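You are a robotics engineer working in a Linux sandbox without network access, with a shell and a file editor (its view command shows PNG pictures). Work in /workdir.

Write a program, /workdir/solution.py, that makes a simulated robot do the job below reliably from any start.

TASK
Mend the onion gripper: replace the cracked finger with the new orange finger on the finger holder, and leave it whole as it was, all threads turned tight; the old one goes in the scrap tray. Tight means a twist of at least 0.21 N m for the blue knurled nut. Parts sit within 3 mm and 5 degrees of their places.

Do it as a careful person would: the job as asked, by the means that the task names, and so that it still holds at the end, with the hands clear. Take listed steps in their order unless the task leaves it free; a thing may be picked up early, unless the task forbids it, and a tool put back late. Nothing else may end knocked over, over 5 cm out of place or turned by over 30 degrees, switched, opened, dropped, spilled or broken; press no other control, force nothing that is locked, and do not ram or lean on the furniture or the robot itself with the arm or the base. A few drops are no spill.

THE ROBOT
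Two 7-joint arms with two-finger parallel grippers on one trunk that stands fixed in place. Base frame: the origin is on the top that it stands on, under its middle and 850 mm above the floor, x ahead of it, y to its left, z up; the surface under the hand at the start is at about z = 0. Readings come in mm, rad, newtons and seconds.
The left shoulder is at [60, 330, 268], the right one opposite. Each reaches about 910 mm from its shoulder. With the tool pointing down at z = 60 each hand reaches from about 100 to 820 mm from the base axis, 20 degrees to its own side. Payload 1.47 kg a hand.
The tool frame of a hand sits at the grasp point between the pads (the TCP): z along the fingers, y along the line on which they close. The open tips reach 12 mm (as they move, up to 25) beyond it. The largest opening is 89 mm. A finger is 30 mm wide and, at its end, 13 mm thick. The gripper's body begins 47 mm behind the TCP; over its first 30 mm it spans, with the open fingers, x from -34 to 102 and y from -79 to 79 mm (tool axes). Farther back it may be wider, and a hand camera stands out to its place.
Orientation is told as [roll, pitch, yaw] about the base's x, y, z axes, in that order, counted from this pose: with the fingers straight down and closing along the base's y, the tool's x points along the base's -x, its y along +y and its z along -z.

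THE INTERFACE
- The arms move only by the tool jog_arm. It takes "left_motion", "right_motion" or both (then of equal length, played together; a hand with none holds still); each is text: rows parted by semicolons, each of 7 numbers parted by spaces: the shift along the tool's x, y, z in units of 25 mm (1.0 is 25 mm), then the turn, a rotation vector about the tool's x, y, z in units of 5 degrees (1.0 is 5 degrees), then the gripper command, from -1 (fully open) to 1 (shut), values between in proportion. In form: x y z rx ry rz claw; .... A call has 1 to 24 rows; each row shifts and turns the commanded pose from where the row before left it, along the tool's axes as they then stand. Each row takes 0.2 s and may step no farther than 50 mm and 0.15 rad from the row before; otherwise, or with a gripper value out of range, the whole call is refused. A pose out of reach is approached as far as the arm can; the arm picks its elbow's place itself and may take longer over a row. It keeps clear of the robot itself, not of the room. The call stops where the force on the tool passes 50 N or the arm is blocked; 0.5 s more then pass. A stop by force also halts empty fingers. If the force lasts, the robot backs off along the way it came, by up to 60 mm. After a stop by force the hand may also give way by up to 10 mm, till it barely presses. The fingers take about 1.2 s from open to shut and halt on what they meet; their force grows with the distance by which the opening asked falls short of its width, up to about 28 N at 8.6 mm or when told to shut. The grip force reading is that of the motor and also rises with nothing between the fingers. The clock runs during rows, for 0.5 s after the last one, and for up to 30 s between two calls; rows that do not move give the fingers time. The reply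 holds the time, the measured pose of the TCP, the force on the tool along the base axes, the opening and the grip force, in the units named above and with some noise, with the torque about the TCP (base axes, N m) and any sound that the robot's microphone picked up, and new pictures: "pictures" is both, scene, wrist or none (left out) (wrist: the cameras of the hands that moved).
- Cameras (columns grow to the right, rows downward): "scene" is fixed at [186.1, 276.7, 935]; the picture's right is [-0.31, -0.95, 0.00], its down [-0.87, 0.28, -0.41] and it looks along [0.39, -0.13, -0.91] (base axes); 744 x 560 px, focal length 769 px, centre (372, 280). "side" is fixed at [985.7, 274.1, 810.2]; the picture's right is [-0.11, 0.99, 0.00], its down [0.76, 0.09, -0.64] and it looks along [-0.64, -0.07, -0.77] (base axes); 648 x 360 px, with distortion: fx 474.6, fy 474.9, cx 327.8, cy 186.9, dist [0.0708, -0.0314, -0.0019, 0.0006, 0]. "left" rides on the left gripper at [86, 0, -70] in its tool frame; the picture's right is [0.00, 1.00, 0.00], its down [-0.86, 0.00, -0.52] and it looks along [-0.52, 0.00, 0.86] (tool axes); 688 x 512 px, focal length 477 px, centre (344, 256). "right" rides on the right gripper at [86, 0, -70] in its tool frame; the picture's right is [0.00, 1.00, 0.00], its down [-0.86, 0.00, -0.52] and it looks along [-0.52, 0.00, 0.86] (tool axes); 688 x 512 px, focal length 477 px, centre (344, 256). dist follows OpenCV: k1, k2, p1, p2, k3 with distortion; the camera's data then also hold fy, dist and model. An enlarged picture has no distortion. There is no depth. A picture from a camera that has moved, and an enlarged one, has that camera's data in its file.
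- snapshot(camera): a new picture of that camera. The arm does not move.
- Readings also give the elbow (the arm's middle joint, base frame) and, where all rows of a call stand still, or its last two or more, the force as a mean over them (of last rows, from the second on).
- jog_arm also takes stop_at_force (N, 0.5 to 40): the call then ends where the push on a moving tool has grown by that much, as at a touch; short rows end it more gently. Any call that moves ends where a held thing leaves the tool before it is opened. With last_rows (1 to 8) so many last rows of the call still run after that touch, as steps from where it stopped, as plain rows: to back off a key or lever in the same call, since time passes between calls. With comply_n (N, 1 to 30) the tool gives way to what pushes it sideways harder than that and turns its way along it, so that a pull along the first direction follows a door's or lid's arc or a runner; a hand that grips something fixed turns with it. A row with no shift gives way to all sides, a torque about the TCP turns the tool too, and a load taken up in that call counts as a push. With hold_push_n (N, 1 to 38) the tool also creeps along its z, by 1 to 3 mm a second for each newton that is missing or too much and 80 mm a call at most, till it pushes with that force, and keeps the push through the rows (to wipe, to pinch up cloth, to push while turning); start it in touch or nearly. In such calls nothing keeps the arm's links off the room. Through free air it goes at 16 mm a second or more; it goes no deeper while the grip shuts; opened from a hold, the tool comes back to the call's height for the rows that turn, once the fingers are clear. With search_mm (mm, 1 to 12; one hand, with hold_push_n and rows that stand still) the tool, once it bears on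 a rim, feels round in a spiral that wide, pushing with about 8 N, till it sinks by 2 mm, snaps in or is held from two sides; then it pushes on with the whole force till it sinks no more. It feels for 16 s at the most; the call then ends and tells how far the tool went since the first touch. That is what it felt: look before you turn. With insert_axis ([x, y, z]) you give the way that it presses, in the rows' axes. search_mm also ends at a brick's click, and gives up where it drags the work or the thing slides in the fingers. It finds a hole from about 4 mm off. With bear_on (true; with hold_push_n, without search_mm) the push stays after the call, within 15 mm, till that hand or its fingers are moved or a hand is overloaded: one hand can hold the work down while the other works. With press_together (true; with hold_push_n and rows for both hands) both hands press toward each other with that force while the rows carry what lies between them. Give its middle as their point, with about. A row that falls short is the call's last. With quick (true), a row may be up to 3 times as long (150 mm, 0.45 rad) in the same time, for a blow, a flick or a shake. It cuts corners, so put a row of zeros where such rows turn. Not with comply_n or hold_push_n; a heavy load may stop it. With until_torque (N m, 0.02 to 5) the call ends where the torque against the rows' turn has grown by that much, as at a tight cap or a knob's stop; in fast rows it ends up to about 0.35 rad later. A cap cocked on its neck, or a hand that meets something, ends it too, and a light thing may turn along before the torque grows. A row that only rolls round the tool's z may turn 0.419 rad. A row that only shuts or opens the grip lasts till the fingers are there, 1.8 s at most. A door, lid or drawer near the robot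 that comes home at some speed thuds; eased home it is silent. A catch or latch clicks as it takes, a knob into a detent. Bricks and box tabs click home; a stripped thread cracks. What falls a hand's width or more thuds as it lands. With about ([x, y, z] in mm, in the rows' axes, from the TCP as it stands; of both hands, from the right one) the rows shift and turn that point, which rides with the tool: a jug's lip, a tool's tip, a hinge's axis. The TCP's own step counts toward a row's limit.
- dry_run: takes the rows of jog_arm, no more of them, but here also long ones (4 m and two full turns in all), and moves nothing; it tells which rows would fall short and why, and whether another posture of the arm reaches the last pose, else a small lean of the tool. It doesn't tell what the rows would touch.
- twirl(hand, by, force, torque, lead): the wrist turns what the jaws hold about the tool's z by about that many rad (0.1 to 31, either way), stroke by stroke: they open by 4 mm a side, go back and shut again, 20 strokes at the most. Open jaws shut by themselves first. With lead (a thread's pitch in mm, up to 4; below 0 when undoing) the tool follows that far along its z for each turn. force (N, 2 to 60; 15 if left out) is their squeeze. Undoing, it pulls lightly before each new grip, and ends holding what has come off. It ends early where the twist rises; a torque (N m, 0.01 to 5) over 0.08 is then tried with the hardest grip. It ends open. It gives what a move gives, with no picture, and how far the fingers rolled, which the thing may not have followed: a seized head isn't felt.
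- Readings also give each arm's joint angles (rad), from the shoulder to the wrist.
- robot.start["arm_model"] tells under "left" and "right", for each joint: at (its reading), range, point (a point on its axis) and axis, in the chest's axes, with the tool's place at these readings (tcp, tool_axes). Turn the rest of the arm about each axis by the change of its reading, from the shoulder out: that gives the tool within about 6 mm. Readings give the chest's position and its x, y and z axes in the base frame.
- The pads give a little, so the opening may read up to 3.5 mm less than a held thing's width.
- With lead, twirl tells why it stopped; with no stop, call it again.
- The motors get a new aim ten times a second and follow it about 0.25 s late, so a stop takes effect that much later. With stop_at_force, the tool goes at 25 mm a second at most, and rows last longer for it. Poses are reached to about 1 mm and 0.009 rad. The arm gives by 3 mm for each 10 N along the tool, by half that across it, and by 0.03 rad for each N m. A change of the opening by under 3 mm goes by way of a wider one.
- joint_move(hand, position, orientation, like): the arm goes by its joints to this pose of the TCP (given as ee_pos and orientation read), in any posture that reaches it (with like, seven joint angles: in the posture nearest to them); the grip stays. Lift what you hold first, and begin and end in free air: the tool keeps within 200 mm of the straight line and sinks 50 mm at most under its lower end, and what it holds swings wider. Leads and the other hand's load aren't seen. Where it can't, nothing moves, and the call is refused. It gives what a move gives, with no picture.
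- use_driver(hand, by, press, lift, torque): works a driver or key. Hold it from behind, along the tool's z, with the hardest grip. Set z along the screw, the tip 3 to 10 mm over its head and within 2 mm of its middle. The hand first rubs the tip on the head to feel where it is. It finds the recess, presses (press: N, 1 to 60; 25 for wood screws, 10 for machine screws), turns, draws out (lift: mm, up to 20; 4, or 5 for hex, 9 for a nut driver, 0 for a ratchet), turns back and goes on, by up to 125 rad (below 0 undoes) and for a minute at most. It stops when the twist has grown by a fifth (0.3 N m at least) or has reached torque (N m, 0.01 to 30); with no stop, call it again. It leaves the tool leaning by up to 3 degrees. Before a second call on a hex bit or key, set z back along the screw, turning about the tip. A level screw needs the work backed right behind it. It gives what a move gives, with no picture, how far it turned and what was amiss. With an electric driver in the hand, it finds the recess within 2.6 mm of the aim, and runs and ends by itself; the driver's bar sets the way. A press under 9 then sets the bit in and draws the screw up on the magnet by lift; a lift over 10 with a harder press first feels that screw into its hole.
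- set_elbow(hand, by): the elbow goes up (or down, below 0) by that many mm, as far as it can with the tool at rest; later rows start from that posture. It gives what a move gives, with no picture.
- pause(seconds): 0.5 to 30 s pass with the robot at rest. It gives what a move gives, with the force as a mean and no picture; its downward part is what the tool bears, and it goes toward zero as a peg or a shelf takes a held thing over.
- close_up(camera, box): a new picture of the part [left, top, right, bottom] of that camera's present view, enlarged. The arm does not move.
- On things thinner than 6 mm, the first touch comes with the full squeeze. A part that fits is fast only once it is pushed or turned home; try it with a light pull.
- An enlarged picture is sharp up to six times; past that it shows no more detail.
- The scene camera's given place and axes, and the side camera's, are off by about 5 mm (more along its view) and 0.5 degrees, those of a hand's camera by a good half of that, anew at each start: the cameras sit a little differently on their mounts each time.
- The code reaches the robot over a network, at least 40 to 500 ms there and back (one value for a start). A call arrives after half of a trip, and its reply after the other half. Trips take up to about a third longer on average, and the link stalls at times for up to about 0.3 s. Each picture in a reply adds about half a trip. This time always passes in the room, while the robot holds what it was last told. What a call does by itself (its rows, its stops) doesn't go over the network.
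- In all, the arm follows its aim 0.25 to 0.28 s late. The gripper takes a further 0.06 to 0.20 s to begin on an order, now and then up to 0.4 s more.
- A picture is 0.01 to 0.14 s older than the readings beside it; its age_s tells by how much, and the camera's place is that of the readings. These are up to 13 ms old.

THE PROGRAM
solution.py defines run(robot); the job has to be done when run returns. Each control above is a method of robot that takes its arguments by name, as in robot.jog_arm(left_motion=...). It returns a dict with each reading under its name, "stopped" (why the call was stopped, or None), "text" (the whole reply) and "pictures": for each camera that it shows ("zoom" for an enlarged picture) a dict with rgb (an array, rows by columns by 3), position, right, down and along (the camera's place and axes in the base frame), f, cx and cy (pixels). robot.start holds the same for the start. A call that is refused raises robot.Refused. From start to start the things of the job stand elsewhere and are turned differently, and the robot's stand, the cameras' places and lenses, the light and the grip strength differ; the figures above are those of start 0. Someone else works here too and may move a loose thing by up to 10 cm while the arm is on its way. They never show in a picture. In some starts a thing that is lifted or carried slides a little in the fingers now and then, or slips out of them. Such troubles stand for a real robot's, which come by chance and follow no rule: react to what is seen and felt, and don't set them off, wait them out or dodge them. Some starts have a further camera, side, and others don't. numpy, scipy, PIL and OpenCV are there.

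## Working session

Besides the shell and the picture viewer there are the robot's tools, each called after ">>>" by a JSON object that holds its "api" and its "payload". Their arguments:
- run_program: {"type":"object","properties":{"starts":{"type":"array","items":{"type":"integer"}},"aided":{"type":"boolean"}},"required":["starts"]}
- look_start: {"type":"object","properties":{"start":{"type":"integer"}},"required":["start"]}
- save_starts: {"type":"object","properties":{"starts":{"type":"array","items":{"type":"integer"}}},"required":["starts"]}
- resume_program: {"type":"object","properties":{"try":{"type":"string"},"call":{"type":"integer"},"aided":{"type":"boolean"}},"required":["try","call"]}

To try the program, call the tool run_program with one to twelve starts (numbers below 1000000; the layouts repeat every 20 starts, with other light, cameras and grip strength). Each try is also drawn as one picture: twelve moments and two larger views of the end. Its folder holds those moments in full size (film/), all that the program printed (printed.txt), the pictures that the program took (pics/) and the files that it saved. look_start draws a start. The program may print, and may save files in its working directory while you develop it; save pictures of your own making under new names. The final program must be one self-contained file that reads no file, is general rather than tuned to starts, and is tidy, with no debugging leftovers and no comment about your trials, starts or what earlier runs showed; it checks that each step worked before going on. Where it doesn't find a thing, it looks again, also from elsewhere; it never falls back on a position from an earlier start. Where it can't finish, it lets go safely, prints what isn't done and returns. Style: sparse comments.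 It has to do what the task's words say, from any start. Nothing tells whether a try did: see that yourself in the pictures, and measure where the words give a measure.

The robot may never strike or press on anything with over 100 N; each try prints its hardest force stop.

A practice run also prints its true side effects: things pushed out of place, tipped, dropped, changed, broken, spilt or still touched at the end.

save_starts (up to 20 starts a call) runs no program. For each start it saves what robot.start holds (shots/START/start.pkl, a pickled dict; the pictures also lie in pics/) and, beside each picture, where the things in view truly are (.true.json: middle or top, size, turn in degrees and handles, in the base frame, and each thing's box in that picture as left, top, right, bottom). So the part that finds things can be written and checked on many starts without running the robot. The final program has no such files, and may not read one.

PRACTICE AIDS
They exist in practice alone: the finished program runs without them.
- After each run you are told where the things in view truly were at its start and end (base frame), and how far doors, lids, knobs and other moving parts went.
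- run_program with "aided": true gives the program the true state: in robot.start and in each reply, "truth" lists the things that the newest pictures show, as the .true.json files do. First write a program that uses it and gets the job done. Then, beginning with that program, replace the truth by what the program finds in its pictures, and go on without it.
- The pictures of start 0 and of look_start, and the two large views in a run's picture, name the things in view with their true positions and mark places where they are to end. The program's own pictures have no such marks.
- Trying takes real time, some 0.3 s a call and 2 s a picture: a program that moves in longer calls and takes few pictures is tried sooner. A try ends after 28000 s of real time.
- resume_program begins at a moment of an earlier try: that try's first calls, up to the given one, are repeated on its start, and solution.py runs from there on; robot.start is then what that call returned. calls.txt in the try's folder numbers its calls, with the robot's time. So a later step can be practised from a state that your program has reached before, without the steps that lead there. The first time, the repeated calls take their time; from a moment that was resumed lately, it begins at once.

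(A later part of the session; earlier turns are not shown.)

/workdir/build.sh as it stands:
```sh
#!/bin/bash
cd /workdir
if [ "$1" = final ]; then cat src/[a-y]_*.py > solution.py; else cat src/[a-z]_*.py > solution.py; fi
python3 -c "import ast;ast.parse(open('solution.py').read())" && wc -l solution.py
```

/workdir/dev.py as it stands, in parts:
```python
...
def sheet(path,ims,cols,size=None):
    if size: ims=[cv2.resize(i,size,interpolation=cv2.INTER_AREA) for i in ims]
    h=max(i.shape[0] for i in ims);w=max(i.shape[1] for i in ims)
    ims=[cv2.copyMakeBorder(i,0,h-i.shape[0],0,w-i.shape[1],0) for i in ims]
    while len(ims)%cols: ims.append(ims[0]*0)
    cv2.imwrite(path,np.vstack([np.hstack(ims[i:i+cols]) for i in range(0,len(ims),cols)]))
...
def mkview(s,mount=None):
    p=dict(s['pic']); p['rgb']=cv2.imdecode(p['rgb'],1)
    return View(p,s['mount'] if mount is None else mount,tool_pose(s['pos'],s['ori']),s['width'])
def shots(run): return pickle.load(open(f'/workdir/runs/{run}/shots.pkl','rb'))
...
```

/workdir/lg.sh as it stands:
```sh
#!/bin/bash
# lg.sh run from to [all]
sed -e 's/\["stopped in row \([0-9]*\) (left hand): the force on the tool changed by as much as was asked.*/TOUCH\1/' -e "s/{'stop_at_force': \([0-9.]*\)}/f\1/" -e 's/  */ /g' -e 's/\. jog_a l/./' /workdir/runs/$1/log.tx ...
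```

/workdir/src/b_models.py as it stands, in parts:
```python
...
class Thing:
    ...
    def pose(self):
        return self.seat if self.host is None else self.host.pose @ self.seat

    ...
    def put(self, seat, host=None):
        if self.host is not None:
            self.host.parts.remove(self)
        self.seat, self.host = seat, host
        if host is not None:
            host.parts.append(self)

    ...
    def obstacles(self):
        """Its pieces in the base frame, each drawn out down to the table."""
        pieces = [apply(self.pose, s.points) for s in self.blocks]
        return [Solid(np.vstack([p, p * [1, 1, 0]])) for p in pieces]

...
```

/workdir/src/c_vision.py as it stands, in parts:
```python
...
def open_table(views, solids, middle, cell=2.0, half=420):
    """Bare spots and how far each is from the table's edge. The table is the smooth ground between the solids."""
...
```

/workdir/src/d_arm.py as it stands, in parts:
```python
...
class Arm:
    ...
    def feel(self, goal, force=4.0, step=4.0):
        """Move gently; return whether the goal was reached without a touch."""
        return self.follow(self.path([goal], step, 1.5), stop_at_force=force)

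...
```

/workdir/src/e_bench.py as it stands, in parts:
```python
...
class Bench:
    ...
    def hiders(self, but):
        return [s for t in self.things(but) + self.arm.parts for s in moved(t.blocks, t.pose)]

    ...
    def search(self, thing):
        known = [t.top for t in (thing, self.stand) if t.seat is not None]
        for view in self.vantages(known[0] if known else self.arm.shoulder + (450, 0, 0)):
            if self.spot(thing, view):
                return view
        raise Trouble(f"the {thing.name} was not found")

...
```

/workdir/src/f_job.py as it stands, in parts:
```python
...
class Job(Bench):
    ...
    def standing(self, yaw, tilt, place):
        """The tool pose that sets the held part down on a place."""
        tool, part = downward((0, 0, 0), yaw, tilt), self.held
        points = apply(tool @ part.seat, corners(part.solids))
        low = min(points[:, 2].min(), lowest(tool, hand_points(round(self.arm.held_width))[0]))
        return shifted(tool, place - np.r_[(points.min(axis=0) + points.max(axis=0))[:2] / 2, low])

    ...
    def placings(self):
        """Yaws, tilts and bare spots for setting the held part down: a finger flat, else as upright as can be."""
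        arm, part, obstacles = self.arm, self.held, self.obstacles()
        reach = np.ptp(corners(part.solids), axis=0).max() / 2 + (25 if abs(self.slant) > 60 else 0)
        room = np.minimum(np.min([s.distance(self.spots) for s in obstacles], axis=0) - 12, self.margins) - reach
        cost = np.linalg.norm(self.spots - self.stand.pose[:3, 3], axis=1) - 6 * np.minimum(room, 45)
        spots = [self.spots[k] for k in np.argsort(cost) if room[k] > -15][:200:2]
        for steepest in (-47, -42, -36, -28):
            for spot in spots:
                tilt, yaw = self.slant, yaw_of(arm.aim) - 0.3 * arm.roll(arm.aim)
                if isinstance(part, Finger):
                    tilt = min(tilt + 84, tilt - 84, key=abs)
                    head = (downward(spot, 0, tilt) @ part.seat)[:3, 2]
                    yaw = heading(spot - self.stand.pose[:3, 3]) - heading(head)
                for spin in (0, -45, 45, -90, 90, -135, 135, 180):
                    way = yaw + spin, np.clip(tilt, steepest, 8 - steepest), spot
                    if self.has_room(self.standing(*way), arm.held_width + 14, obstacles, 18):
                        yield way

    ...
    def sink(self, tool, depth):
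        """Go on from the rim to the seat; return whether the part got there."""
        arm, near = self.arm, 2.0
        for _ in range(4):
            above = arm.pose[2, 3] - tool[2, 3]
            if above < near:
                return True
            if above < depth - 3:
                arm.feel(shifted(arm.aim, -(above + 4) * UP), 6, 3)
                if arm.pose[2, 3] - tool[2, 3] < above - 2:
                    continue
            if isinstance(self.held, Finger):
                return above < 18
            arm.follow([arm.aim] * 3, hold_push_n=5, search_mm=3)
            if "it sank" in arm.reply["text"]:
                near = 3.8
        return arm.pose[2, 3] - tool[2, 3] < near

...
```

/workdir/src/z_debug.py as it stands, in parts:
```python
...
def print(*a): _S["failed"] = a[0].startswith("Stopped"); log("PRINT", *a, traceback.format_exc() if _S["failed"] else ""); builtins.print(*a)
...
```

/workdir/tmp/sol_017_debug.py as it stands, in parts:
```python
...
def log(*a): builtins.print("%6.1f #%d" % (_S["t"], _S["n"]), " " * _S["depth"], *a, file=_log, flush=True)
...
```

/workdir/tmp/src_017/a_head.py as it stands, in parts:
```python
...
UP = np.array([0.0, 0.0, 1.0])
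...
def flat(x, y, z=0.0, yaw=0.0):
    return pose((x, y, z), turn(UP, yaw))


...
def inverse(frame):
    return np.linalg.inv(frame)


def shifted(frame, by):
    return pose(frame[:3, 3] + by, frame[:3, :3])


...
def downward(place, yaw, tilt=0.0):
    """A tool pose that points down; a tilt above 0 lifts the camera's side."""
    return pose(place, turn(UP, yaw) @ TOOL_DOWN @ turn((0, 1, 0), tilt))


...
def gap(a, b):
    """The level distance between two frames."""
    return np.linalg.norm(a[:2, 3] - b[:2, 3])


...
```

```bash
cd /workdir && sed -i 's/^DROP = .*/DROP = 0.0/' src/z_debug.py && ./build.sh
```

```text
1386 solution.py
```

>>> {"api": "run_program", "payload": {"starts": [100,101,102,103,104,105,106,107,108,109,110,111], "aided": true}}

```text
start 100: the program ran to its end; ended at 712 s after 354 calls; force stops 0; side effects: none; picture: runs/022_start100/film.png
truly, at the start (base frame, mm): onion gripper middle [537.0, 365.0, 77.0], turned 161.0 degrees; orange finger middle [531.0, 350.0, 76.0], turned 161.0 degrees; orange finger middle [575.0, 371.0, 76.0], turned -109.0 degrees; orange finger middle [510.0, 393.0, 76.0], turned -109.0 degrees; orange finger middle [435.0, 195.0, 62.0], turned 70.0 degrees; round cover middle [542.0, 382.0, 132.0], turned 161.0 degrees; blue knurled nut middle [543.0, 382.0, 149.0], turned 161.0 degrees; cracked finger middle [554.0, 414.0, 76.0], turned 161.0 degrees; grip scrap top [594.0, 69.0, 4.0], turned 69.0 degrees; onion middle [250.0, 20.0, 31.0], turned 0.0 degrees; onion middle [258.0, 417.0, 31.0], turned 0.0 degrees; onion middle [266.0, 496.0, 36.0], turned 0.0 degrees; finger holder middle [435.0, 195.0, 47.0], turned 70.0 degrees
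truly, at the end (base frame, mm): onion gripper middle [537.0, 366.0, 77.0], turned 161.0 degrees; orange finger middle [531.0, 350.0, 76.0], turned 161.0 degrees; orange finger middle [575.0, 371.0, 76.0], turned -109.0 degrees; orange finger middle [510.0, 393.0, 76.0], turned -109.0 degrees; orange finger middle [554.0, 415.0, 76.0], turned 161.0 degrees; round cover middle [543.0, 383.0, 132.0], turned 162.0 degrees; blue knurled nut middle [542.0, 382.0, 149.0], turned 71.0 degrees; cracked finger middle [599.0, 76.0, 11.0], turned -22.0 degrees; grip scrap top [594.0, 69.0, 4.0], turned 69.0 degrees; finger holder middle [435.0, 195.0, 47.0], turned 70.0 degrees; onion middle [240.0, -310.0, 36.0], turned 0.0 degrees; scrap tray middle [594.0, 69.0, 13.0], turned 69.0 degrees; onion middle [258.0, 417.0, 31.0], turned 0.0 degrees; onion middle [266.0, 496.0, 36.0], turned 0.0 degrees
The onion gripper is mended.

start 101: the program ran to its end; ended at 625 s after 367 calls; force stops 0; side effects: none; picture: runs/022_start101/film.png
truly, at the start (base frame, mm): onion gripper middle [456.0, 298.0, 77.0], turned 171.0 degrees; orange finger middle [454.0, 281.0, 76.0], turned 171.0 degrees; orange finger middle [493.0, 310.0, 76.0], turned -99.0 degrees; orange finger middle [425.0, 320.0, 76.0], turned -99.0 degrees; orange finger middle [475.0, 81.0, 62.0], turned 59.0 degrees; round cover middle [459.0, 315.0, 132.0], turned 172.0 degrees; blue knurled nut middle [459.0, 315.0, 149.0], turned 171.0 degrees; cracked finger middle [464.0, 348.0, 76.0], turned 171.0 degrees; grip scrap top [589.0, 128.0, 4.0], turned 89.0 degrees; finger holder middle [475.0, 81.0, 47.0], turned 59.0 degrees; onion middle [216.0, 446.0, 36.0], turned 0.0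 degrees; scrap tray middle [589.0, 128.0, 13.0], turned 89.0 degrees; onion middle [208.0, 367.0, 31.0], turned 0.0 degrees; onion middle [200.0, -30.0, 31.0], turned 0.0 degrees; onion middle [74.0, 460.0, 33.0], turned 0.0 degrees; onion middle [215.0, 824.0, 37.0], turned 0.0 degrees
truly, at the end (base frame, mm): onion gripper middle [457.0, 298.0, 77.0], turned 171.0 degrees; orange finger middle [454.0, 281.0, 76.0], turned 171.0 degrees; orange finger middle [493.0, 310.0, 76.0], turned -99.0 degrees; orange finger middle [426.0, 320.0, 76.0], turned -99.0 degrees; orange finger middle [464.0, 349.0, 76.0], turned 171.0 degrees; round cover middle [460.0, 315.0, 132.0], turned 171.0 degrees; blue knurled nut middle [459.0, 315.0, 149.0], turned -101.0 degrees; cracked finger middle [589.0, 132.0, 11.0], turned -1.0 degrees; grip scrap top [589.0, 127.0, 4.0], turned 89.0 degrees; finger holder middle [475.0, 81.0, 47.0], turned 59.0 degrees; scrap tray middle [589.0, 127.0, 13.0], turned 89.0 degrees; onion middle [208.0, 367.0, 31.0], turned 0.0 degrees; onion middle [216.0, 446.0, 36.0], turned 0.0 degrees; onion middle [190.0, -360.0, 36.0], turned 0.0 degrees
The onion gripper is mended.

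start 102: the program ran to its end; ended at 638 s after 359 calls; force stops 0; side effects: none; picture: runs/022_start102/film.png
truly, at the start (base frame, mm): onion gripper middle [480.0, 361.0, 77.0], turned -177.0 degrees; orange finger middle [481.0, 345.0, 76.0], turned -177.0 degrees; orange finger middle [513.0, 381.0, 76.0], turned -87.0 degrees; orange finger middle [445.0, 377.0, 76.0], turned -87.0 degrees; orange finger middle [583.0, 193.0, 62.0], turned 51.0 degrees; round cover middle [479.0, 379.0, 132.0], turned -177.0 degrees; blue knurled nut middle [479.0, 379.0, 149.0], turned -177.0 degrees; cracked finger middle [477.0, 412.0, 76.0], turned -177.0 degrees; grip scrap top [620.0, 353.0, 4.0], turned 95.0 degrees; onion middle [250.0, 20.0, 31.0], turned 0.0 degrees; onion middle [258.0, 417.0, 31.0], turned 0.0 degrees; finger holder middle [583.0, 193.0, 47.0], turned 51.0 degrees; onion middle [266.0, 496.0, 36.0], turned 0.0 degrees; scrap tray middle [620.0, 353.0, 13.0], turned 95.0 degrees
truly, at the end (base frame, mm): onion gripper middle [480.0, 361.0, 77.0], turned -177.0 degrees; orange finger middle [482.0, 345.0, 76.0], turned -177.0 degrees; orange finger middle [513.0, 381.0, 76.0], turned -87.0 degrees; orange finger middle [445.0, 377.0, 76.0], turned -86.0 degrees; orange finger middle [477.0, 413.0, 76.0], turned -177.0 degrees; round cover middle [479.0, 379.0, 132.0], turned -171.0 degrees; blue knurled nut middle [479.0, 379.0, 149.0], turned -109.0 degrees; cracked finger middle [621.0, 358.0, 11.0], turned 5.0 degrees; grip scrap top [620.0, 353.0, 4.0], turned 95.0 degrees; scrap tray middle [620.0, 353.0, 13.0], turned 95.0 degrees; finger holder middle [583.0, 193.0, 47.0], turned 51.0 degrees; onion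 middle [258.0, 417.0, 31.0], turned 0.0 degrees; onion middle [266.0, 496.0, 36.0], turned 0.0 degrees; onion middle [240.0, -310.0, 36.0], turned 0.0 degrees
The onion gripper is mended.

start 103: the program ran to its end; ended at 616 s after 351 calls; force stops 0; side effects: none; picture: runs/022_start103/film.png
truly, at the start (base frame, mm): onion gripper middle [551.0, 359.0, 77.0], turned -176.0 degrees; orange finger middle [552.0, 343.0, 76.0], turned -176.0 degrees; orange finger middle [584.0, 379.0, 76.0], turned -86.0 degrees; orange finger middle [516.0, 374.0, 76.0], turned -86.0 degrees; orange finger middle [500.0, 155.0, 62.0], turned 86.0 degrees; round cover middle [549.0, 376.0, 132.0], turned -175.0 degrees; blue knurled nut middle [550.0, 376.0, 149.0], turned -176.0 degrees; cracked finger middle [547.0, 410.0, 76.0], turned -176.0 degrees; grip scrap top [547.0, 18.0, 4.0], turned 120.0 degrees; onion middle [250.0, 20.0, 31.0], turned 0.0 degrees; finger holder middle [500.0, 155.0, 47.0], turned 86.0 degrees; scrap tray middle [547.0, 18.0, 13.0], turned 120.0 degrees; onion middle [258.0, 417.0, 31.0], turned 0.0 degrees; onion middle [266.0, 496.0, 36.0], turned 0.0 degrees; onion middle [124.0, 510.0, 33.0], turned 0.0 degrees
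truly, at the end (base frame, mm): onion gripper middle [551.0, 359.0, 77.0], turned -175.0 degrees; orange finger middle [552.0, 343.0, 76.0], turned -175.0 degrees; orange finger middle [583.0, 379.0, 76.0], turned -85.0 degrees; orange finger middle [515.0, 374.0, 76.0], turned -85.0 degrees; orange finger middle [547.0, 410.0, 76.0], turned -175.0 degrees; round cover middle [550.0, 376.0, 132.0], turned -176.0 degrees; blue knurled nut middle [549.0, 376.0, 149.0], turned 99.0 degrees; cracked finger middle [545.0, 24.0, 11.0], turned 30.0 degrees; grip scrap top [547.0, 18.0, 4.0], turned 120.0 degrees; finger holder middle [500.0, 155.0, 47.0], turned 86.0 degrees; onion middle [240.0, -310.0, 36.0], turned 0.0 degrees; onion middle [258.0, 417.0, 31.0], turned 0.0 degrees; onion middle [266.0, 496.0, 36.0], turned 0.0 degrees; scrap tray middle [547.0, 18.0, 13.0], turned 120.0 degrees
The onion gripper is mended.

start 104: the program ran to its end; ended at 448 s after 190 calls; force stops 0; side effects: grip nut on the floor; picture: runs/022_start104/film.png
truly, at the start (base frame, mm): onion gripper middle [503.0, 354.0, 77.0], turned -172.0 degrees; orange finger middle [505.0, 338.0, 76.0], turned -172.0 degrees; orange finger middle [534.0, 376.0, 76.0], turned -82.0 degrees; orange finger middle [467.0, 366.0, 76.0], turned -82.0 degrees; orange finger middle [472.0, 210.0, 62.0], turned 79.0 degrees; round cover middle [500.0, 371.0, 132.0], turned -172.0 degrees; blue knurled nut middle [500.0, 371.0, 149.0], turned -172.0 degrees; cracked finger middle [496.0, 405.0, 76.0], turned -172.0 degrees; grip scrap top [531.0, 57.0, 4.0], turned 72.0 degrees; onion middle [266.0, 496.0, 36.0], turned 0.0 degrees; onion middle [258.0, 417.0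, 31.0], turned 0.0 degrees; scrap tray middle [531.0, 57.0, 13.0], turned 72.0 degrees; finger holder middle [472.0, 210.0, 47.0], turned 79.0 degrees; onion middle [250.0, 20.0, 31.0], turned 0.0 degrees; onion middle [124.0, 510.0, 33.0], turned 0.0 degrees
truly, at the end (base frame, mm): onion gripper middle [503.0, 354.0, 77.0], turned -172.0 degrees; orange finger middle [505.0, 337.0, 76.0], turned -172.0 degrees; orange finger middle [534.0, 376.0, 76.0], turned -82.0 degrees; orange finger middle [467.0, 366.0, 76.0], turned -82.0 degrees; orange finger middle [472.0, 210.0, 62.0], turned 79.0 degrees; round cover middle [500.0, 371.0, 133.0], turned -172.0 degrees; blue knurled nut middle [875.0, 85.0, -842.0], turned -83.0 degrees; cracked finger middle [495.0, 405.0, 76.0], turned -172.0 degrees; grip scrap top [531.0, 57.0, 4.0], turned 72.0 degrees; finger holder middle [472.0, 210.0, 47.0], turned 79.0 degrees; onion middle [240.0, -310.0, 36.0], turned 0.0 degrees; scrap tray middle [531.0, 57.0, 13.0], turned 72.0 degrees
Looking again: the nut slipped out of the jaws.
Stopped: the nut was not found. Not done: take the nut off, take the cover off, find the cracked finger, scrap the cracked finger, fit the new finger, put the cover back, screw the nut on, tighten the nut.

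start 105: the program ran to its end; ended at 681 s after 353 calls; force stops 0; side effects: none; picture: runs/022_start105/film.png
truly, at the start (base frame, mm): onion gripper middle [573.0, 380.0, 77.0], turned 177.0 degrees; orange finger middle [572.0, 363.0, 76.0], turned 177.0 degrees; orange finger middle [608.0, 395.0, 76.0], turned -93.0 degrees; orange finger middle [540.0, 399.0, 76.0], turned -93.0 degrees; orange finger middle [518.0, 140.0, 62.0], turned 69.0 degrees; round cover middle [574.0, 397.0, 132.0], turned 177.0 degrees; blue knurled nut middle [574.0, 397.0, 149.0], turned 177.0 degrees; cracked finger middle [576.0, 431.0, 76.0], turned 177.0 degrees; grip scrap top [640.0, 142.0, 4.0], turned 84.0 degrees; onion middle [266.0, 496.0, 36.0], turned 0.0 degrees; finger holder middle [518.0, 140.0, 47.0], turned 69.0 degrees; onion middle [258.0, 417.0, 31.0], turned 0.0 degrees; onion middle [124.0, 510.0, 33.0], turned 0.0 degrees; scrap tray middle [640.0, 142.0, 13.0], turned 84.0 degrees; onion middle [250.0, 20.0, 31.0], turned 0.0 degrees
truly, at the end (base frame, mm): onion gripper middle [573.0, 380.0, 77.0], turned 177.0 degrees; orange finger middle [572.0, 364.0, 76.0], turned 177.0 degrees; orange finger middle [608.0, 396.0, 76.0], turned -93.0 degrees; orange finger middle [540.0, 399.0, 76.0], turned -93.0 degrees; orange finger middle [577.0, 431.0, 76.0], turned 177.0 degrees; round cover middle [574.0, 398.0, 132.0], turned 177.0 degrees; blue knurled nut middle [574.0, 397.0, 149.0], turned 98.0 degrees; cracked finger middle [641.0, 139.0, 11.0], turned 175.0 degrees; grip scrap top [640.0, 142.0, 4.0], turned 84.0 degrees; onion middle [240.0, -310.0, 36.0], turned 0.0 degrees; finger holder middle [518.0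, 140.0, 47.0], turned 69.0 degrees; onion middle [266.0, 496.0, 36.0], turned 0.0 degrees; onion middle [258.0, 417.0, 31.0], turned 0.0 degrees; scrap tray middle [640.0, 142.0, 13.0], turned 84.0 degrees
The onion gripper is mended.

start 106: the program ran to its end; ended at 620 s after 359 calls; force stops 0; side effects: none; picture: runs/022_start106/film.png
truly, at the start (base frame, mm): onion gripper middle [475.0, 350.0, 77.0], turned 170.0 degrees; orange finger middle [472.0, 333.0, 76.0], turned 170.0 degrees; orange finger middle [512.0, 361.0, 76.0], turned -100.0 degrees; orange finger middle [445.0, 372.0, 76.0], turned -100.0 degrees; orange finger middle [503.0, 141.0, 62.0], turned 103.0 degrees; round cover middle [478.0, 367.0, 132.0], turned 170.0 degrees; blue knurled nut middle [478.0, 367.0, 149.0], turned 170.0 degrees; cracked finger middle [484.0, 400.0, 76.0], turned 170.0 degrees; grip scrap top [597.0, -16.0, 4.0], turned 72.0 degrees; onion middle [266.0, 496.0, 36.0], turned 0.0 degrees; onion middle [250.0, 20.0, 31.0], turned 0.0 degrees; onion middle [258.0, 417.0, 31.0], turned 0.0 degrees; finger holder middle [503.0, 141.0, 47.0], turned 103.0 degrees; onion middle [124.0, 510.0, 33.0], turned 0.0 degrees; scrap tray middle [597.0, -16.0, 13.0], turned 72.0 degrees
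truly, at the end (base frame, mm): onion gripper middle [475.0, 349.0, 77.0], turned 170.0 degrees; orange finger middle [472.0, 333.0, 76.0], turned 170.0 degrees; orange finger middle [512.0, 361.0, 76.0], turned -100.0 degrees; orange finger middle [444.0, 372.0, 76.0], turned -100.0 degrees; orange finger middle [484.0, 401.0, 76.0], turned 170.0 degrees; round cover middle [478.0, 367.0, 132.0], turned 170.0 degrees; blue knurled nut middle [478.0, 367.0, 149.0], turned -151.0 degrees; cracked finger middle [597.0, -11.0, 11.0], turned -18.0 degrees; grip scrap top [597.0, -16.0, 4.0], turned 72.0 degrees; finger holder middle [503.0, 141.0, 47.0], turned 103.0 degrees; onion middle [258.0, 417.0, 31.0], turned 0.0 degrees; onion middle [266.0, 496.0, 36.0], turned 0.0 degrees; onion middle [240.0, -310.0, 36.0], turned 0.0 degrees
The onion gripper is mended.

start 107: the program ran to its end; ended at 607 s after 345 calls; force stops 0; side effects: none; picture: runs/022_start107/film.png
truly, at the start (base frame, mm): onion gripper middle [514.0, 364.0, 77.0], turned 164.0 degrees; orange finger middle [510.0, 348.0, 76.0], turned 164.0 degrees; orange finger middle [552.0, 371.0, 76.0], turned -106.0 degrees; orange finger middle [486.0, 390.0, 76.0], turned -106.0 degrees; orange finger middle [511.0, 122.0, 62.0], turned 130.0 degrees; round cover middle [519.0, 381.0, 132.0], turned 164.0 degrees; blue knurled nut middle [519.0, 381.0, 149.0], turned 164.0 degrees; cracked finger middle [528.0, 413.0, 76.0], turned 164.0 degrees; grip scrap top [615.0, 29.0, 4.0], turned 97.0 degrees; onion middle [266.0, 496.0, 36.0], turned 0.0 degrees; onion middle [258.0, 417.0, 31.0], turned 0.0 degrees; onion middle [250.0, 20.0, 31.0], turned 0.0 degrees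; finger holder middle [511.0, 122.0, 47.0], turned 130.0 degrees; onion middle [124.0, 510.0, 33.0], turned 0.0 degrees
truly, at the end (base frame, mm): onion gripper middle [510.0, 369.0, 77.0], turned 168.0 degrees; orange finger middle [507.0, 352.0, 76.0], turned 168.0 degrees; orange finger middle [547.0, 378.0, 76.0], turned -102.0 degrees; orange finger middle [481.0, 393.0, 76.0], turned -102.0 degrees; orange finger middle [522.0, 419.0, 76.0], turned 168.0 degrees; round cover middle [515.0, 386.0, 132.0], turned 168.0 degrees; blue knurled nut middle [514.0, 386.0, 149.0], turned 33.0 degrees; cracked finger middle [616.0, 34.0, 11.0], turned 6.0 degrees; grip scrap top [615.0, 29.0, 4.0], turned 97.0 degrees; onion middle [258.0, 417.0, 31.0], turned 0.0 degrees; onion middle [266.0, 496.0, 36.0], turned 0.0 degrees; onion middle [240.0, -310.0, 36.0], turned 0.0 degrees; finger holder middle [511.0, 122.0, 47.0], turned 130.0 degrees; onion middle [124.0, 510.0, 33.0], turned 0.0 degrees
The onion gripper is mended.

start 108: the program ran to its end; ended at 625 s after 352 calls; force stops 0; side effects: none; picture: runs/022_start108/film.png
truly, at the start (base frame, mm): onion gripper middle [557.0, 364.0, 77.0], turned 162.0 degrees; orange finger middle [552.0, 348.0, 76.0], turned 162.0 degrees; orange finger middle [595.0, 370.0, 76.0], turned -108.0 degrees; orange finger middle [531.0, 392.0, 76.0], turned -108.0 degrees; orange finger middle [575.0, 233.0, 62.0], turned 92.0 degrees; round cover middle [563.0, 381.0, 132.0], turned 162.0 degrees; blue knurled nut middle [563.0, 381.0, 149.0], turned 162.0 degrees; cracked finger middle [574.0, 413.0, 76.0], turned 162.0 degrees; grip scrap top [599.0, 104.0, 4.0], turned 64.0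 degrees; onion middle [266.0, 496.0, 36.0], turned 0.0 degrees; onion middle [250.0, 20.0, 31.0], turned 0.0 degrees; onion middle [258.0, 417.0, 31.0], turned 0.0 degrees; onion middle [124.0, 510.0, 33.0], turned 0.0 degrees; scrap tray middle [599.0, 104.0, 13.0], turned 64.0 degrees; finger holder middle [575.0, 233.0, 47.0], turned 92.0 degrees
truly, at the end (base frame, mm): onion gripper middle [558.0, 364.0, 77.0], turned 161.0 degrees; orange finger middle [552.0, 348.0, 76.0], turned 161.0 degrees; orange finger middle [595.0, 370.0, 76.0], turned -109.0 degrees; orange finger middle [531.0, 392.0, 76.0], turned -109.0 degrees; orange finger middle [574.0, 413.0, 76.0], turned 161.0 degrees; round cover middle [564.0, 381.0, 132.0], turned 162.0 degrees; blue knurled nut middle [563.0, 381.0, 149.0], turned -41.0 degrees; cracked finger middle [602.0, 113.0, 11.0], turned -26.0 degrees; grip scrap top [599.0, 104.0, 4.0], turned 64.0 degrees; finger holder middle [575.0, 233.0, 47.0], turned 92.0 degrees; scrap tray middle [599.0, 104.0, 13.0], turned 64.0 degrees; onion middle [240.0, -310.0, 36.0], turned 0.0 degrees; onion middle [258.0, 417.0, 31.0], turned 0.0 degrees; onion middle [266.0, 496.0, 36.0], turned 0.0 degrees
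The onion gripper is mended.

start 109: the program ran to its end; ended at 778 s after 387 calls; force stops 0; side effects: none; picture: runs/022_start109/film.png
truly, at the start (base frame, mm): onion gripper middle [509.0, 353.0, 77.0], turned 166.0 degrees; orange finger middle [505.0, 337.0, 76.0], turned 166.0 degrees; orange finger middle [546.0, 362.0, 76.0], turned -104.0 degrees; orange finger middle [480.0, 378.0, 76.0], turned -104.0 degrees; orange finger middle [502.0, 181.0, 62.0], turned 98.0 degrees; round cover middle [513.0, 370.0, 132.0], turned 166.0 degrees; blue knurled nut middle [513.0, 370.0, 149.0], turned 166.0 degrees; cracked finger middle [521.0, 403.0, 76.0], turned 166.0 degrees; grip scrap top [644.0, 66.0, 4.0], turned 93.0 degrees; onion middle [266.0, 496.0, 36.0], turned 0.0 degrees; onion middle [258.0, 417.0, 31.0], turned 0.0 degrees; onion middle [250.0, 20.0, 31.0], turned 0.0 degrees; onion middle [124.0, 510.0, 33.0], turned 0.0 degrees; finger holder middle [502.0, 181.0, 47.0], turned 98.0 degrees
truly, at the end (base frame, mm): onion gripper middle [508.0, 354.0, 77.0], turned 166.0 degrees; orange finger middle [505.0, 338.0, 76.0], turned 166.0 degrees; orange finger middle [546.0, 363.0, 76.0], turned -104.0 degrees; orange finger middle [480.0, 379.0, 76.0], turned -104.0 degrees; orange finger middle [521.0, 404.0, 76.0], turned 166.0 degrees; round cover middle [513.0, 371.0, 132.0], turned 167.0 degrees; blue knurled nut middle [513.0, 371.0, 149.0], turned 141.0 degrees; cracked finger middle [646.0, 73.0, 11.0], turned 3.0 degrees; grip scrap top [644.0, 66.0, 4.0], turned 93.0 degrees; finger holder middle [502.0, 181.0, 47.0], turned 98.0 degrees; onion middle [258.0, 417.0, 31.0], turned 0.0 degrees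; onion middle [266.0, 496.0, 36.0], turned 0.0 degrees; onion middle [240.0, -310.0, 36.0], turned 0.0 degrees; onion middle [124.0, 510.0, 33.0], turned 0.0 degrees
The onion gripper is mended.

start 110: the program ran to its end; ended at 635 s after 385 calls; force stops 0; side effects: none; picture: runs/022_start110/film.png
truly, at the start (base frame, mm): onion gripper middle [595.0, 353.0, 77.0], turned 175.0 degrees; orange finger middle [593.0, 336.0, 76.0], turned 175.0 degrees; orange finger middle [630.0, 367.0, 76.0], turned -95.0 degrees; orange finger middle [562.0, 373.0, 76.0], turned -95.0 degrees; orange finger middle [465.0, 262.0, 62.0], turned 100.0 degrees; round cover middle [596.0, 371.0, 132.0], turned 174.0 degrees; blue knurled nut middle [596.0, 370.0, 149.0], turned 175.0 degrees; cracked finger middle [599.0, 404.0, 76.0], turned 175.0 degrees; grip scrap top [538.0, 34.0, 4.0], turned 128.0 degrees; onion middle [250.0, 20.0, 31.0], turned 0.0 degrees; onion middle [266.0, 496.0, 36.0], turned 0.0 degrees; onion middle [258.0, 417.0, 31.0], turned 0.0 degrees; onion middle [124.0, 510.0, 33.0], turned 0.0 degrees; scrap tray middle [538.0, 34.0, 13.0], turned 128.0 degrees; finger holder middle [465.0, 262.0, 47.0], turned 100.0 degrees
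truly, at the end (base frame, mm): onion gripper middle [594.0, 353.0, 77.0], turned 175.0 degrees; orange finger middle [593.0, 336.0, 76.0], turned 175.0 degrees; orange finger middle [629.0, 367.0, 76.0], turned -95.0 degrees; orange finger middle [562.0, 373.0, 76.0], turned -95.0 degrees; orange finger middle [599.0, 404.0, 76.0], turned 175.0 degrees; round cover middle [596.0, 370.0, 132.0], turned 174.0 degrees; blue knurled nut middle [596.0, 370.0, 149.0], turned -70.0 degrees; cracked finger middle [534.0, 39.0, 11.0], turned 37.0 degrees; grip scrap top [538.0, 34.0, 4.0], turned 128.0 degrees; finger holder middle [465.0, 262.0, 47.0], turned 100.0 degrees; onion middle [240.0, -310.0, 36.0], turned 0.0 degrees; scrap tray middle [538.0, 34.0, 13.0], turned 128.0 degrees; onion middle [258.0, 417.0, 31.0], turned 0.0 degrees; onion middle [266.0, 496.0, 36.0], turned 0.0 degrees
The onion gripper is mended.

start 111: the program ran to its end; ended at 616 s after 343 calls; force stops 0; side effects: none; picture: runs/022_start111/film.png
truly, at the start (base frame, mm): onion gripper middle [513.0, 353.0, 77.0], turned 178.0 degrees; orange finger middle [512.0, 337.0, 76.0], turned 178.0 degrees; orange finger middle [547.0, 370.0, 76.0], turned -92.0 degrees; orange finger middle [479.0, 372.0, 76.0], turned -92.0 degrees; orange finger middle [488.0, 181.0, 62.0], turned 123.0 degrees; round cover middle [513.0, 371.0, 132.0], turned 178.0 degrees; blue knurled nut middle [513.0, 371.0, 149.0], turned 178.0 degrees; cracked finger middle [515.0, 405.0, 76.0], turned 178.0 degrees; grip scrap top [587.0, 22.0, 4.0], turned 106.0 degrees; onion middle [266.0, 496.0, 36.0], turned 0.0 degrees; onion middle [258.0, 417.0, 31.0], turned 0.0 degrees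; onion middle [250.0, 20.0, 31.0], turned 0.0 degrees; finger holder middle [488.0, 181.0, 47.0], turned 123.0 degrees; onion middle [124.0, 510.0, 33.0], turned 0.0 degrees; scrap tray middle [587.0, 22.0, 13.0], turned 106.0 degrees
truly, at the end (base frame, mm): onion gripper middle [513.0, 353.0, 77.0], turned 178.0 degrees; orange finger middle [512.0, 337.0, 76.0], turned 178.0 degrees; orange finger middle [547.0, 370.0, 76.0], turned -92.0 degrees; orange finger middle [479.0, 372.0, 76.0], turned -92.0 degrees; orange finger middle [514.0, 405.0, 76.0], turned 178.0 degrees; round cover middle [514.0, 371.0, 132.0], turned 179.0 degrees; blue knurled nut middle [513.0, 371.0, 149.0], turned 155.0 degrees; cracked finger middle [588.0, 25.0, 11.0], turned 16.0 degrees; grip scrap top [587.0, 22.0, 4.0], turned 106.0 degrees; finger holder middle [488.0, 181.0, 47.0], turned 123.0 degrees; onion middle [258.0, 417.0, 31.0], turned 0.0 degrees; onion middle [266.0, 496.0, 36.0], turned 0.0 degrees; onion middle [240.0, -310.0, 36.0], turned 0.0 degrees; onion middle [124.0, 510.0, 33.0], turned 0.0 degrees
The onion gripper is mended.
```

```bash
cd /workdir && n=$(grep -m1 "PRINT" runs/022_start104/log.txt | awk '{print substr($2,2)}'); ./lg.sh 022_start104 $((n-12)) $((n+8)) 240 | grep -v "dry:"
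```

```text
 143.2 #81 . [500.2, 370.7, 174.8] [ 0.1 0. -20. ] F [-0.4, 0.8, 0.4] Tz -0.01 w 41.3 j6 0.9 j7 2.702 el 562 
 146.6 #82 . [500.1, 370.5, 174.6] [-0.2 0.1 30.1] F [-1.1, -1.0, -0.2] Tz 0.01 w 41.3 j6 0.9 j7 -2.71 el 562 
 146.6 #83 refit share 0.86 True onion gripper [500.2 370.6 0.0 y98 l0.0] err [-0.2 -0.7 -0.5] true yaw -172.0 tilt 0
 147.8 #84 . f4.0 [500.3, 370.8, 174.6] [-0.1 0.1 30.4] F [-0.2, -0.1, 0.1] Tz 0.02 w 41.3 j6 0.9 j7 -2.705 el 564 
 148.7 #85 . f4.0 [500.3, 370.8, 174.6] [-0.1 0.1 30.4] F [0.2, 0.3, -0.1] Tz -0.05 w 41.3 j6 0.9 j7 -2.705 el 564 
 149.9 #86 . [500.1, 371.2, 174.6] [-0.1 0. 30.4] F [-0.6, 1.2, 0.7] Tz -0.01 w 29.4 j6 0.9 j7 -2.705 el 564 
 153.3 #87 . [500.3, 371.0, 177.5] [ 0. 0. -19.9] F [0.4, -0.7, 0.2] Tz 0.02 w 29.4 j6 0.9 j7 2.7 el 561 
 155.1 #88 . f4 [500.0, 371.2, 184.0] [ 0. 0. -20.1] F [-0.3, -0.6, -0.4] Tz -0.04 w 29.4 j6 1.0 j7 2.697 el 564 
 155.1 #88 > set_aside
 155.1 #89 check_hold share 0.90 held [0.0 -0.3 -26.9 y118 l0.0] nut [499.9 370.9 157.1 y98 l0.0] err [-0.1 -0.1 0.1] true yaw -162.0 tilt 0
 159.4 #91 . [632.8, 380.0, 201.7] [ -0.1 0.1 -66.5] F [0.7, -0.3, -0.4] Tz 0.0 w 29.4 j6 1.1 j7 1.913 el 521 
 159.4 #92 check_hold share 0.89 held [0.0 -0.4 -26.4 y118 l0.0] nut [632.4 379.8 175.3 y52 l0.2] err [-0.6 -0.2 0.3] true yaw 151.0 tilt 0
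 161.9 #93 . f4.0 [633.0, 380.4, 169.6] [ -0.1 0.1 -66.4] F [-0.6, 0.4, -0.4] Tz 0.03 w 0.0 j6 1.1 j7 1.913 el 518 ['heard: thud, thud', 'stopped in row 9 (left hand): the held thing left the tool; cp is now the measured one']
 161.9 #93 PRINT Looking again: the nut slipped out of the jaws. 
 163.7 #94 . [632.8, 380.4, 169.1] [ -0.1 0.1 -66.4] F [-1.0, 0.3, 0.6] Tz -0.06 w 60.1 j6 1.1 j7 1.913 el 518 
 163.7 #94 > find nut
 165.0 #95 . [608.2, 411.5, 200.9] [ 0.2 -0.1 -51.4] F [-0.7, -0.9, -0.4] Tz 0.0 w 60.1 j6 1.1 j7 2.098 el 532 
 168.4 #97 . [664.9, 403.3, 199.4] [ -0.1 0.2 -143.1] F [-0.3, -0.4, 0.6] Tz 0.01 w 60.1 j6 1.2 j7 0.588 el 498 
 168.4 #98 measure share 0.00 False nut [632.6 380.2 0.0 y52 l0.0] err [-242.4 295.2 850. ] true yaw -83.0 tilt 180
 168.4 #98 > search nut
 172.0 #99 . [632.8, 471.4, 348.8] [ 0. 0.3 -81.2] F [-0.4, 0.9, -0.7] Tz 0.0 w 60.1 j6 1.6 j7 1.485 el 508 
 172.0 #100 spot share 0.59 False nut [632.6 380.2 0.0 y52 l0.0] err [-242.4 295.2 850. ] true yaw -83.0 tilt 180
 183.2 #101 . [632.1, 303.6, 349.8] [ 0. 0. 96.6] F [0.0, 0.2, 0.6] Tz 0.01 w 60.1 j6 1.6 j7 -1.293 el 522 
```

```bash
cd /workdir && grep "refit.*onion gripper" runs/022_start107/log.txt | sed -e 's/  */ /g' | awk '{k=$9" "$10; split($9,a,"["); x=a[2]+0; y=$10+0; if ((x-px)^2+(y-py)^2>1.2) print; px=x; py=y}' | cut -c1-150
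```

```text
 58.2 #21 refit share 0.83 True onion gripper [518.7 380.4 0.0 y74 l0.0] err [-0.2 -0.4 -0.5] true yaw 164.0 tilt 0
 478.0 #266 refit share 0.88 True onion gripper [514.4 385.3 0.0 y78 l0.0] err [-0.4 -0.8 -0.5] true yaw 168.0 tilt 0
```

```bash
cd /workdir && ./lg.sh 022_start107 246 266 330 | grep -v "dry:"
```

```text
 431.2 #246 . [626.7, 264.3, 26.7] [ -0.1 -0.1 163.2] F [0.1, -0.2, 0.1] Tz -0.02 w 30.4 j6 0.7 j7 -0.138 el 480 
 434.2 #247 . f12 [626.4, 265.1, 81.2] [ -0.1 -0.1 163.2] F [-1.0, 0.7, -0.4] Tz 0.0 w 30.4 j6 0.8 j7 -0.145 el 496 
 434.2 #247 > screw_on
 434.2 #247 > fit_in
 434.2 #247 > line_up
 434.2 #248 check_hold share 0.78 held [-0.8 0.7 -25.5 y-180 l0.2] nut [626.9 264.3 55.7 y-17 l0.0] err [-0.1 -0.7 0.7] true yaw -20.0 tilt 0
 434.2 #249 > locate onion gripper
 440.4 #250 . [557.4, 338.7, 262.4] [ 0.1 0.2 -138.8] F [0.2, -0.1, -1.2] Tz 0.03 w 30.4 j6 1.2 j7 0.698 el 557 
 442.6 #251 . [517.5, 382.9, 298.6] [ 0.2 0. -105.1] F [0.7, 0.2, 0.5] Tz 0.02 w 30.4 j6 1.3 j7 1.197 el 564 
 442.6 #252 refit share 0.96 True onion gripper [517.9 382.2 0.0 y75 l0.0] err [ 0.4 0.3 -0.5] true yaw 165.0 tilt 0
 445.9 #253 . [517.7, 381.7, 200.2] [ 0.2 0.1 -105.2] F [0.2, 0.5, -0.2] Tz -0.02 w 30.4 j6 1.0 j7 1.192 el 562 
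 446.9 #254 . f4.0 [518.1, 381.7, 194.8] [ 0.2 0.1 -105.2] F [-0.7, 0.2, 0.6] Tz 0.01 w 30.4 j6 1.0 j7 1.192 el 562 
 446.9 #255 refit share 0.94 True onion gripper [518.2 381.9 0.0 y75 l0.0] err [ 0.7 -0. -0.5] true yaw 165.0 tilt 0
 446.9 #256 check_hold share 0.75 held [-0.8 0.3 -25.9 y-180 l0.2] nut [518.7 382.4 169.0 y75 l0.4] err [0.6 0.4 1. ] true yaw 71.0 tilt 0
 446.9 #256 refit share 0.95 True onion gripper [518.2 381.9 0.0 y75 l0.0] err [ 0.6 -0. -0.5] true yaw 165.0 tilt 0
 449.1 #257 . f4.0 [517.8, 381.7, 188.4] [ 0.2 0.1 -105.2] F [-0.1, 0.1, -0.2] Tz 0.01 w 30.4 j6 1.0 j7 1.19 el 557 
 449.9 #258 . f4.0 [517.1, 381.7, 184.7] [ 0.2 0.1 -105.2] F [0.6, 0.3, -0.2] Tz -0.02 w 30.4 j6 1.0 j7 1.19 el 559 
 450.8 #259 . f4.0 [517.4, 380.6, 182.1] [ 0.1 0.1 -105.2] F [-0.2, 0.0, -0.3] Tz 0.04 w 30.4 j6 1.0 j7 1.194 el 560 
 452.2 #260 . f3 [518.0, 380.4, 179.6] [ 0.2 0.1 -105.2] F [0.2, 0.5, 0.4] Tz 0.03 w 30.4 j6 1.0 j7 1.194 el 558 TOUCH4
 470.1 #261 . {'hold_push_n': 5, 'search_mm': 3} [513.8, 384.8, 174.3] [ 0.1 0.4 -104.2] F [1.7, 0.3, 3.5] Tz -0.03 w 29.8 j6 0.9 j7 1.21 el 557 ['the left tool went since the first touch: [-3.7, 3.5, -0.8]']
 471.7 #262 . [513.8, 384.8, 174.3] [ 0.1 0.5 -104.1] F [-0.6, -0.1, 0.7] Tz 0.02 w 44.5 j6 0.9 j7 1.21 el 561 
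 473.5 #263 . f12.0 [511.7, 385.0, 196.9] [ -0.2 0.3 -104.1] F [-0.7, -0.1, 0.5] Tz -0.04 w 44.5 j6 1.0 j7 1.211 el 562 
 474.9 #264 . [511.8, 384.9, 197.1] [ -0.3 0.3 -104.1] F [-0.6, 0.0, -0.2] Tz 0.04 w 41.9 j6 1.0 j7 1.211 el 562 
 474.9 #264 > locate onion gripper
 478.0 #265 . [517.0, 382.4, 251.9] [ 0. 0.3 -18.3] F [0.0, 0.2, 0.6] Tz -0.01 w 41.9 j6 1.2 j7 2.712 el 563 
 478.0 #266 refit share 0.88 True onion gripper [514.4 385.3 0.0 y78 l0.0] err [-0.4 -0.8 -0.5] true yaw 168.0 tilt 0
```

View /workdir/runs/022_start107/film.png

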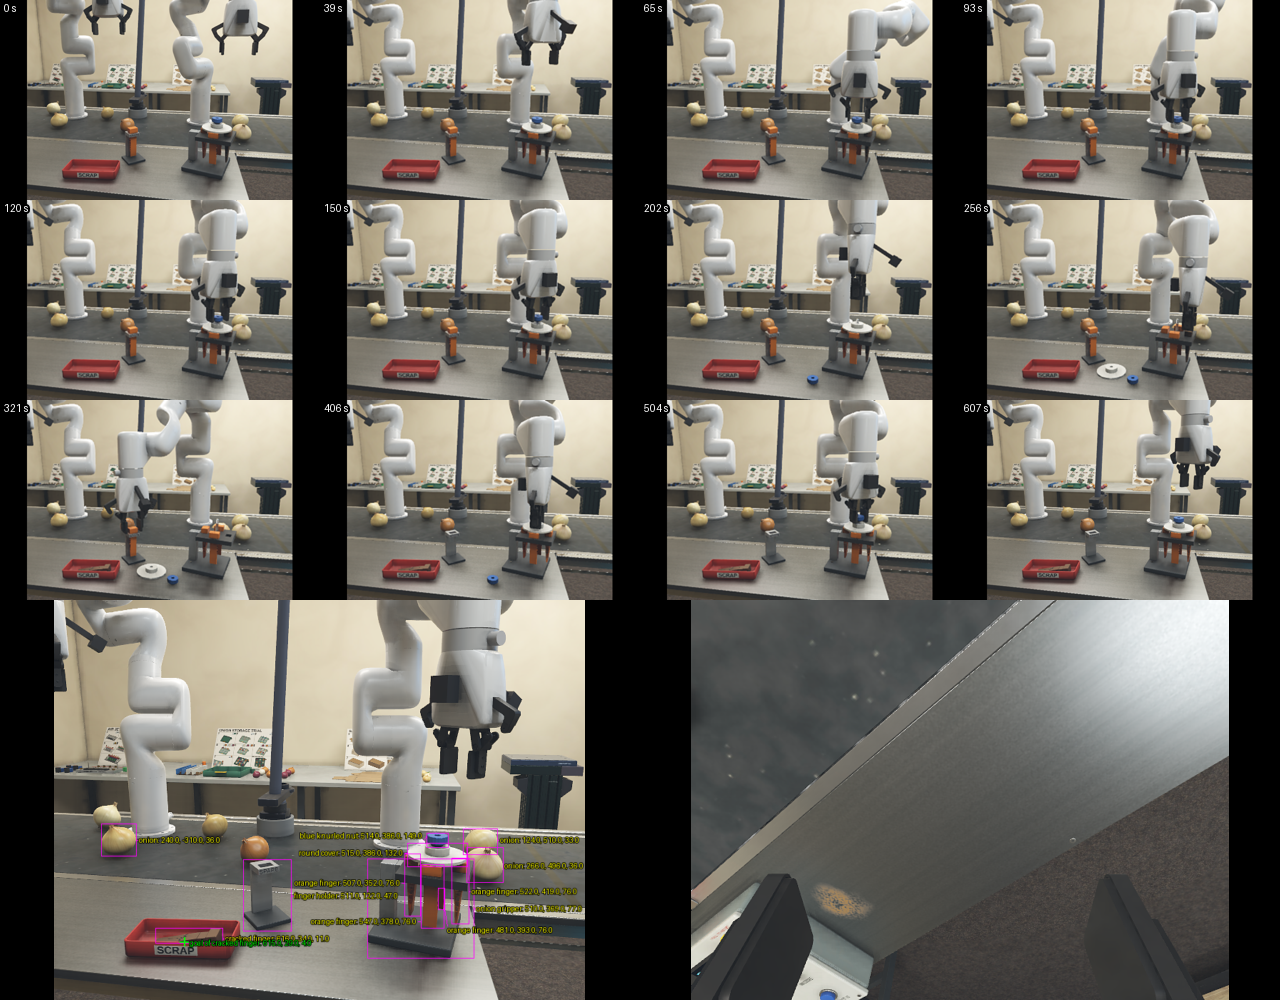

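```bash
cd /workdir && python3 - <<'EOF'
def sub(path, old, new, n=1):
    s=open(path).read(); assert s.count(old)==n, (path, old, s.count(old)); open(path,'w').write(s.replace(old,new))
sub('src/f_job.py','''            if above < depth - 3:
                arm.feel(shifted(arm.aim, -(above + 4) * UP), 6, 3)
                if arm.pose[2, 3] - tool[2, 3] < above - 2:
                    continue
            if isinstance(self.held, Finger):
                return above < 18
''','''            if above < depth - 3 or isinstance(self.held, RoundPart):
                arm.feel(shifted(arm.aim, -(above + 4) * UP), 6, 3 if above > 8 else 1.5)
                if arm.pose[2, 3] - tool[2, 3] < above - 2:
                    continue
            if isinstance(self.held, Finger):
                return above < 18
''')
sub('src/f_job.py','''        cost = np.linalg.norm(self.spots - self.stand.pose[:3, 3], axis=1) - 6 * np.minimum(room, 45)
''','''        cost = np.linalg.norm(self.spots - self.stand.pose[:3, 3], axis=1) - 6 * np.minimum(room, 45) - 1.5 * self.margins
''')
EOF
cat t12.py | head -40; grep -h "measure.*True \(nut\|cover\) " runs/022_start1*/log.txt | sed -e 's/  */ /g' | awk '{z=$10+0; if (z<5) print $7,$8,$9}' | paste - - - - - -
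```

```text
exec(open('dev.py').read())
import time
R.start=pickle.load(open('shots/14/start.pkl','rb'))
class RR(R):
    @staticmethod
    def dry_run(**k): return {"text":""}
b=Job(RR); b.stand.put(flat(224,525.8,0,107)); b.holder.put(flat(285,275,0,114)); b.tray.put(flat(383,272,0,86))
S=shots('015_start14'); V={s['n']:mkview(s) for s in S}; print(list(V))
b.nut.put(pose((281.6,492.9,20.1),turn(UP,-88)@turn((1,0,0),90)))
b.view_pair=lambda p:[V[137],V[139]]
t0=time.time(); print(b.measure(b.nut),b.nut.pose,time.time()-t0)
t0=time.time(); tool,w,o=b.choose_grasp(b.nut,0); print(tool,w,angle_between(tool[:3,2],-UP),b.arm.roll(tool),time.time()-t0)
del b.view_pair
b.look_from=lambda p,r:(p,r)
print(b.view_pair(b.nut))
# reachable map for the nut around the stand
for rest in (0,1):
  for x in range(-100,71,15):
    row=''
    for y in range(-90,1,10):
        f=b.stand.pose@flat(x,y,30)@b.nut.rests[rest]; f=shifted(f,-b.clearance(b.nut,f)*UP); b.nut.put(f)
        if any(s.distance(apply(f,corners(NUT))).min()<-0.5 for s in b.hiders(b.nut)): row+='    #'; continue
        try: t,w,o=b.choose_grasp(b.nut,0); row+='%5d'%round(np.degrees(np.arcsin(t[2,0])))
        except Trouble: row+='    -'
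    print('%4d'%x,row)
nut [632.7 233.7	cover [545.4 215.1	nut [598.4 312.1	cover [446.4 -56.0	cover [533.1 -17.4	nut [469.2 217.7
cover [502.7 86.8	nut [613.7 223.1	cover [623.3 122.7	nut [538.7 236.2	cover [459.1 246.3	nut [617.7 361.9
cover [615.6 262.0	nut [627.9 264.8	cover [578.2 196.1	nut [469.9 229.9	cover [479.8 119.7	nut [634.0 296.5
cover [504.9 46.5	nut [462.9 389.5	cover [604.4 191.1	nut [600.4 208.5	cover [649.8 339.8	
```

```bash
cd /workdir && cat > t15.py <<'EOF'
exec(open('dev.py').read())
import re
class RR(R):
    @staticmethod
    def dry_run(**k): return {"text":""}
ims=[]
for run in sorted(glob.glob('runs/022_start1*')):
    run=run.split('/')[1]; log=open(f'runs/{run}/log.txt').read()
    n=int(re.search(r'#(\d+)\s+> carry nut',log).group(1)); head=log[:log.index('> carry nut')]
    S=[s for s in shots(run) if s['n']<=n]; views=[mkview(s) for s in S[-3:]]
    b=Job(RR)
    for t in (b.stand,b.holder,b.tray):
        m=re.findall(t.name+r' \[([-\d.]+) ([-\d.]+) [-\d.]+ y([-\d]+)',head)[-1]; t.put(flat(float(m[0]),float(m[1]),0,float(m[2])))
    middle=np.mean([t.top for t in (b.stand,b.holder,b.tray)],axis=0)*(1,1,0)
    b.spots,b.margins=open_table(views,b.hiders(None),middle)
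    im=np.full((400,800,3),255,np.uint8); P=lambda p:(int(550-p[1]),int(p[0]-320))
    for p,m in zip(b.spots,b.margins): cv2.circle(im,P(p),2,(0,int(min(255,m*1.7)),0),-1)
    out=[]
    for part,h in ((b.nut,175),(b.cover,155)):
        b.arm.aim=downward(b.stand.pose[:3,3]+h*UP,-20); part.put(inverse(b.arm.aim)@part.pose,b.arm); b.arm.held_width=30
        way=next(b.placings()); part.put(b.standing(*way)@part.seat)
        k=np.argmin(np.linalg.norm(b.spots-way[2],axis=1)); out.append((way[2][:2].round(),round(b.margins[k]),round(gap(part.pose,b.stand.pose))))
    for s in b.obstacles(): cv2.polylines(im,[cv2.convexHull(np.int32([P(p) for p in s.points]))],True,(0,0,255),2)
    print(run,out); ims.append(im)
sheet('tmp/spots.png',ims,3,(480,240))
EOF
python3 t15.py
```

```text
022_start100 [(array([544., 216.]), 146, 167), (array([634., 236.]), 58, 173)]
022_start101 [(array([587., 284.]), 54, 132), (array([497., -86.]), 143, 403)]
022_start102 [(array([550.,  88.]), 142, 300), (array([500., -22.]), 88, 401)]
022_start103 [(array([612., 223.]), 79, 166), (array([612., 133.]), 80, 252)]
022_start104 [(array([582., 221.]), 110, 170), (array([632., 391.]), 52, 133)]
022_start105 [(array([538., 237.]), 132, 165), (array([548., -33.]), 142, 431)]
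022_start106 [(array([606., 304.]), 84, 143), (array([606., 204.]), 86, 207)]
022_start107 [(array([568., 207.]), 123, 180), (array([468., 227.]), 64, 161)]
022_start108 [(array([470., 240.]), 64, 170), (array([530., -60.]), 118, 443)]
022_start109 [(array([623., 245.]), 69, 166), (array([503.,  45.]), 98, 325)]
022_start110 [(array([593., 200.]), 98, 170), (array([463., 390.]), 58, 135)]
022_start111 [(array([590., 211.]), 102, 177), (array([640., 301.]), 52, 145)]
```

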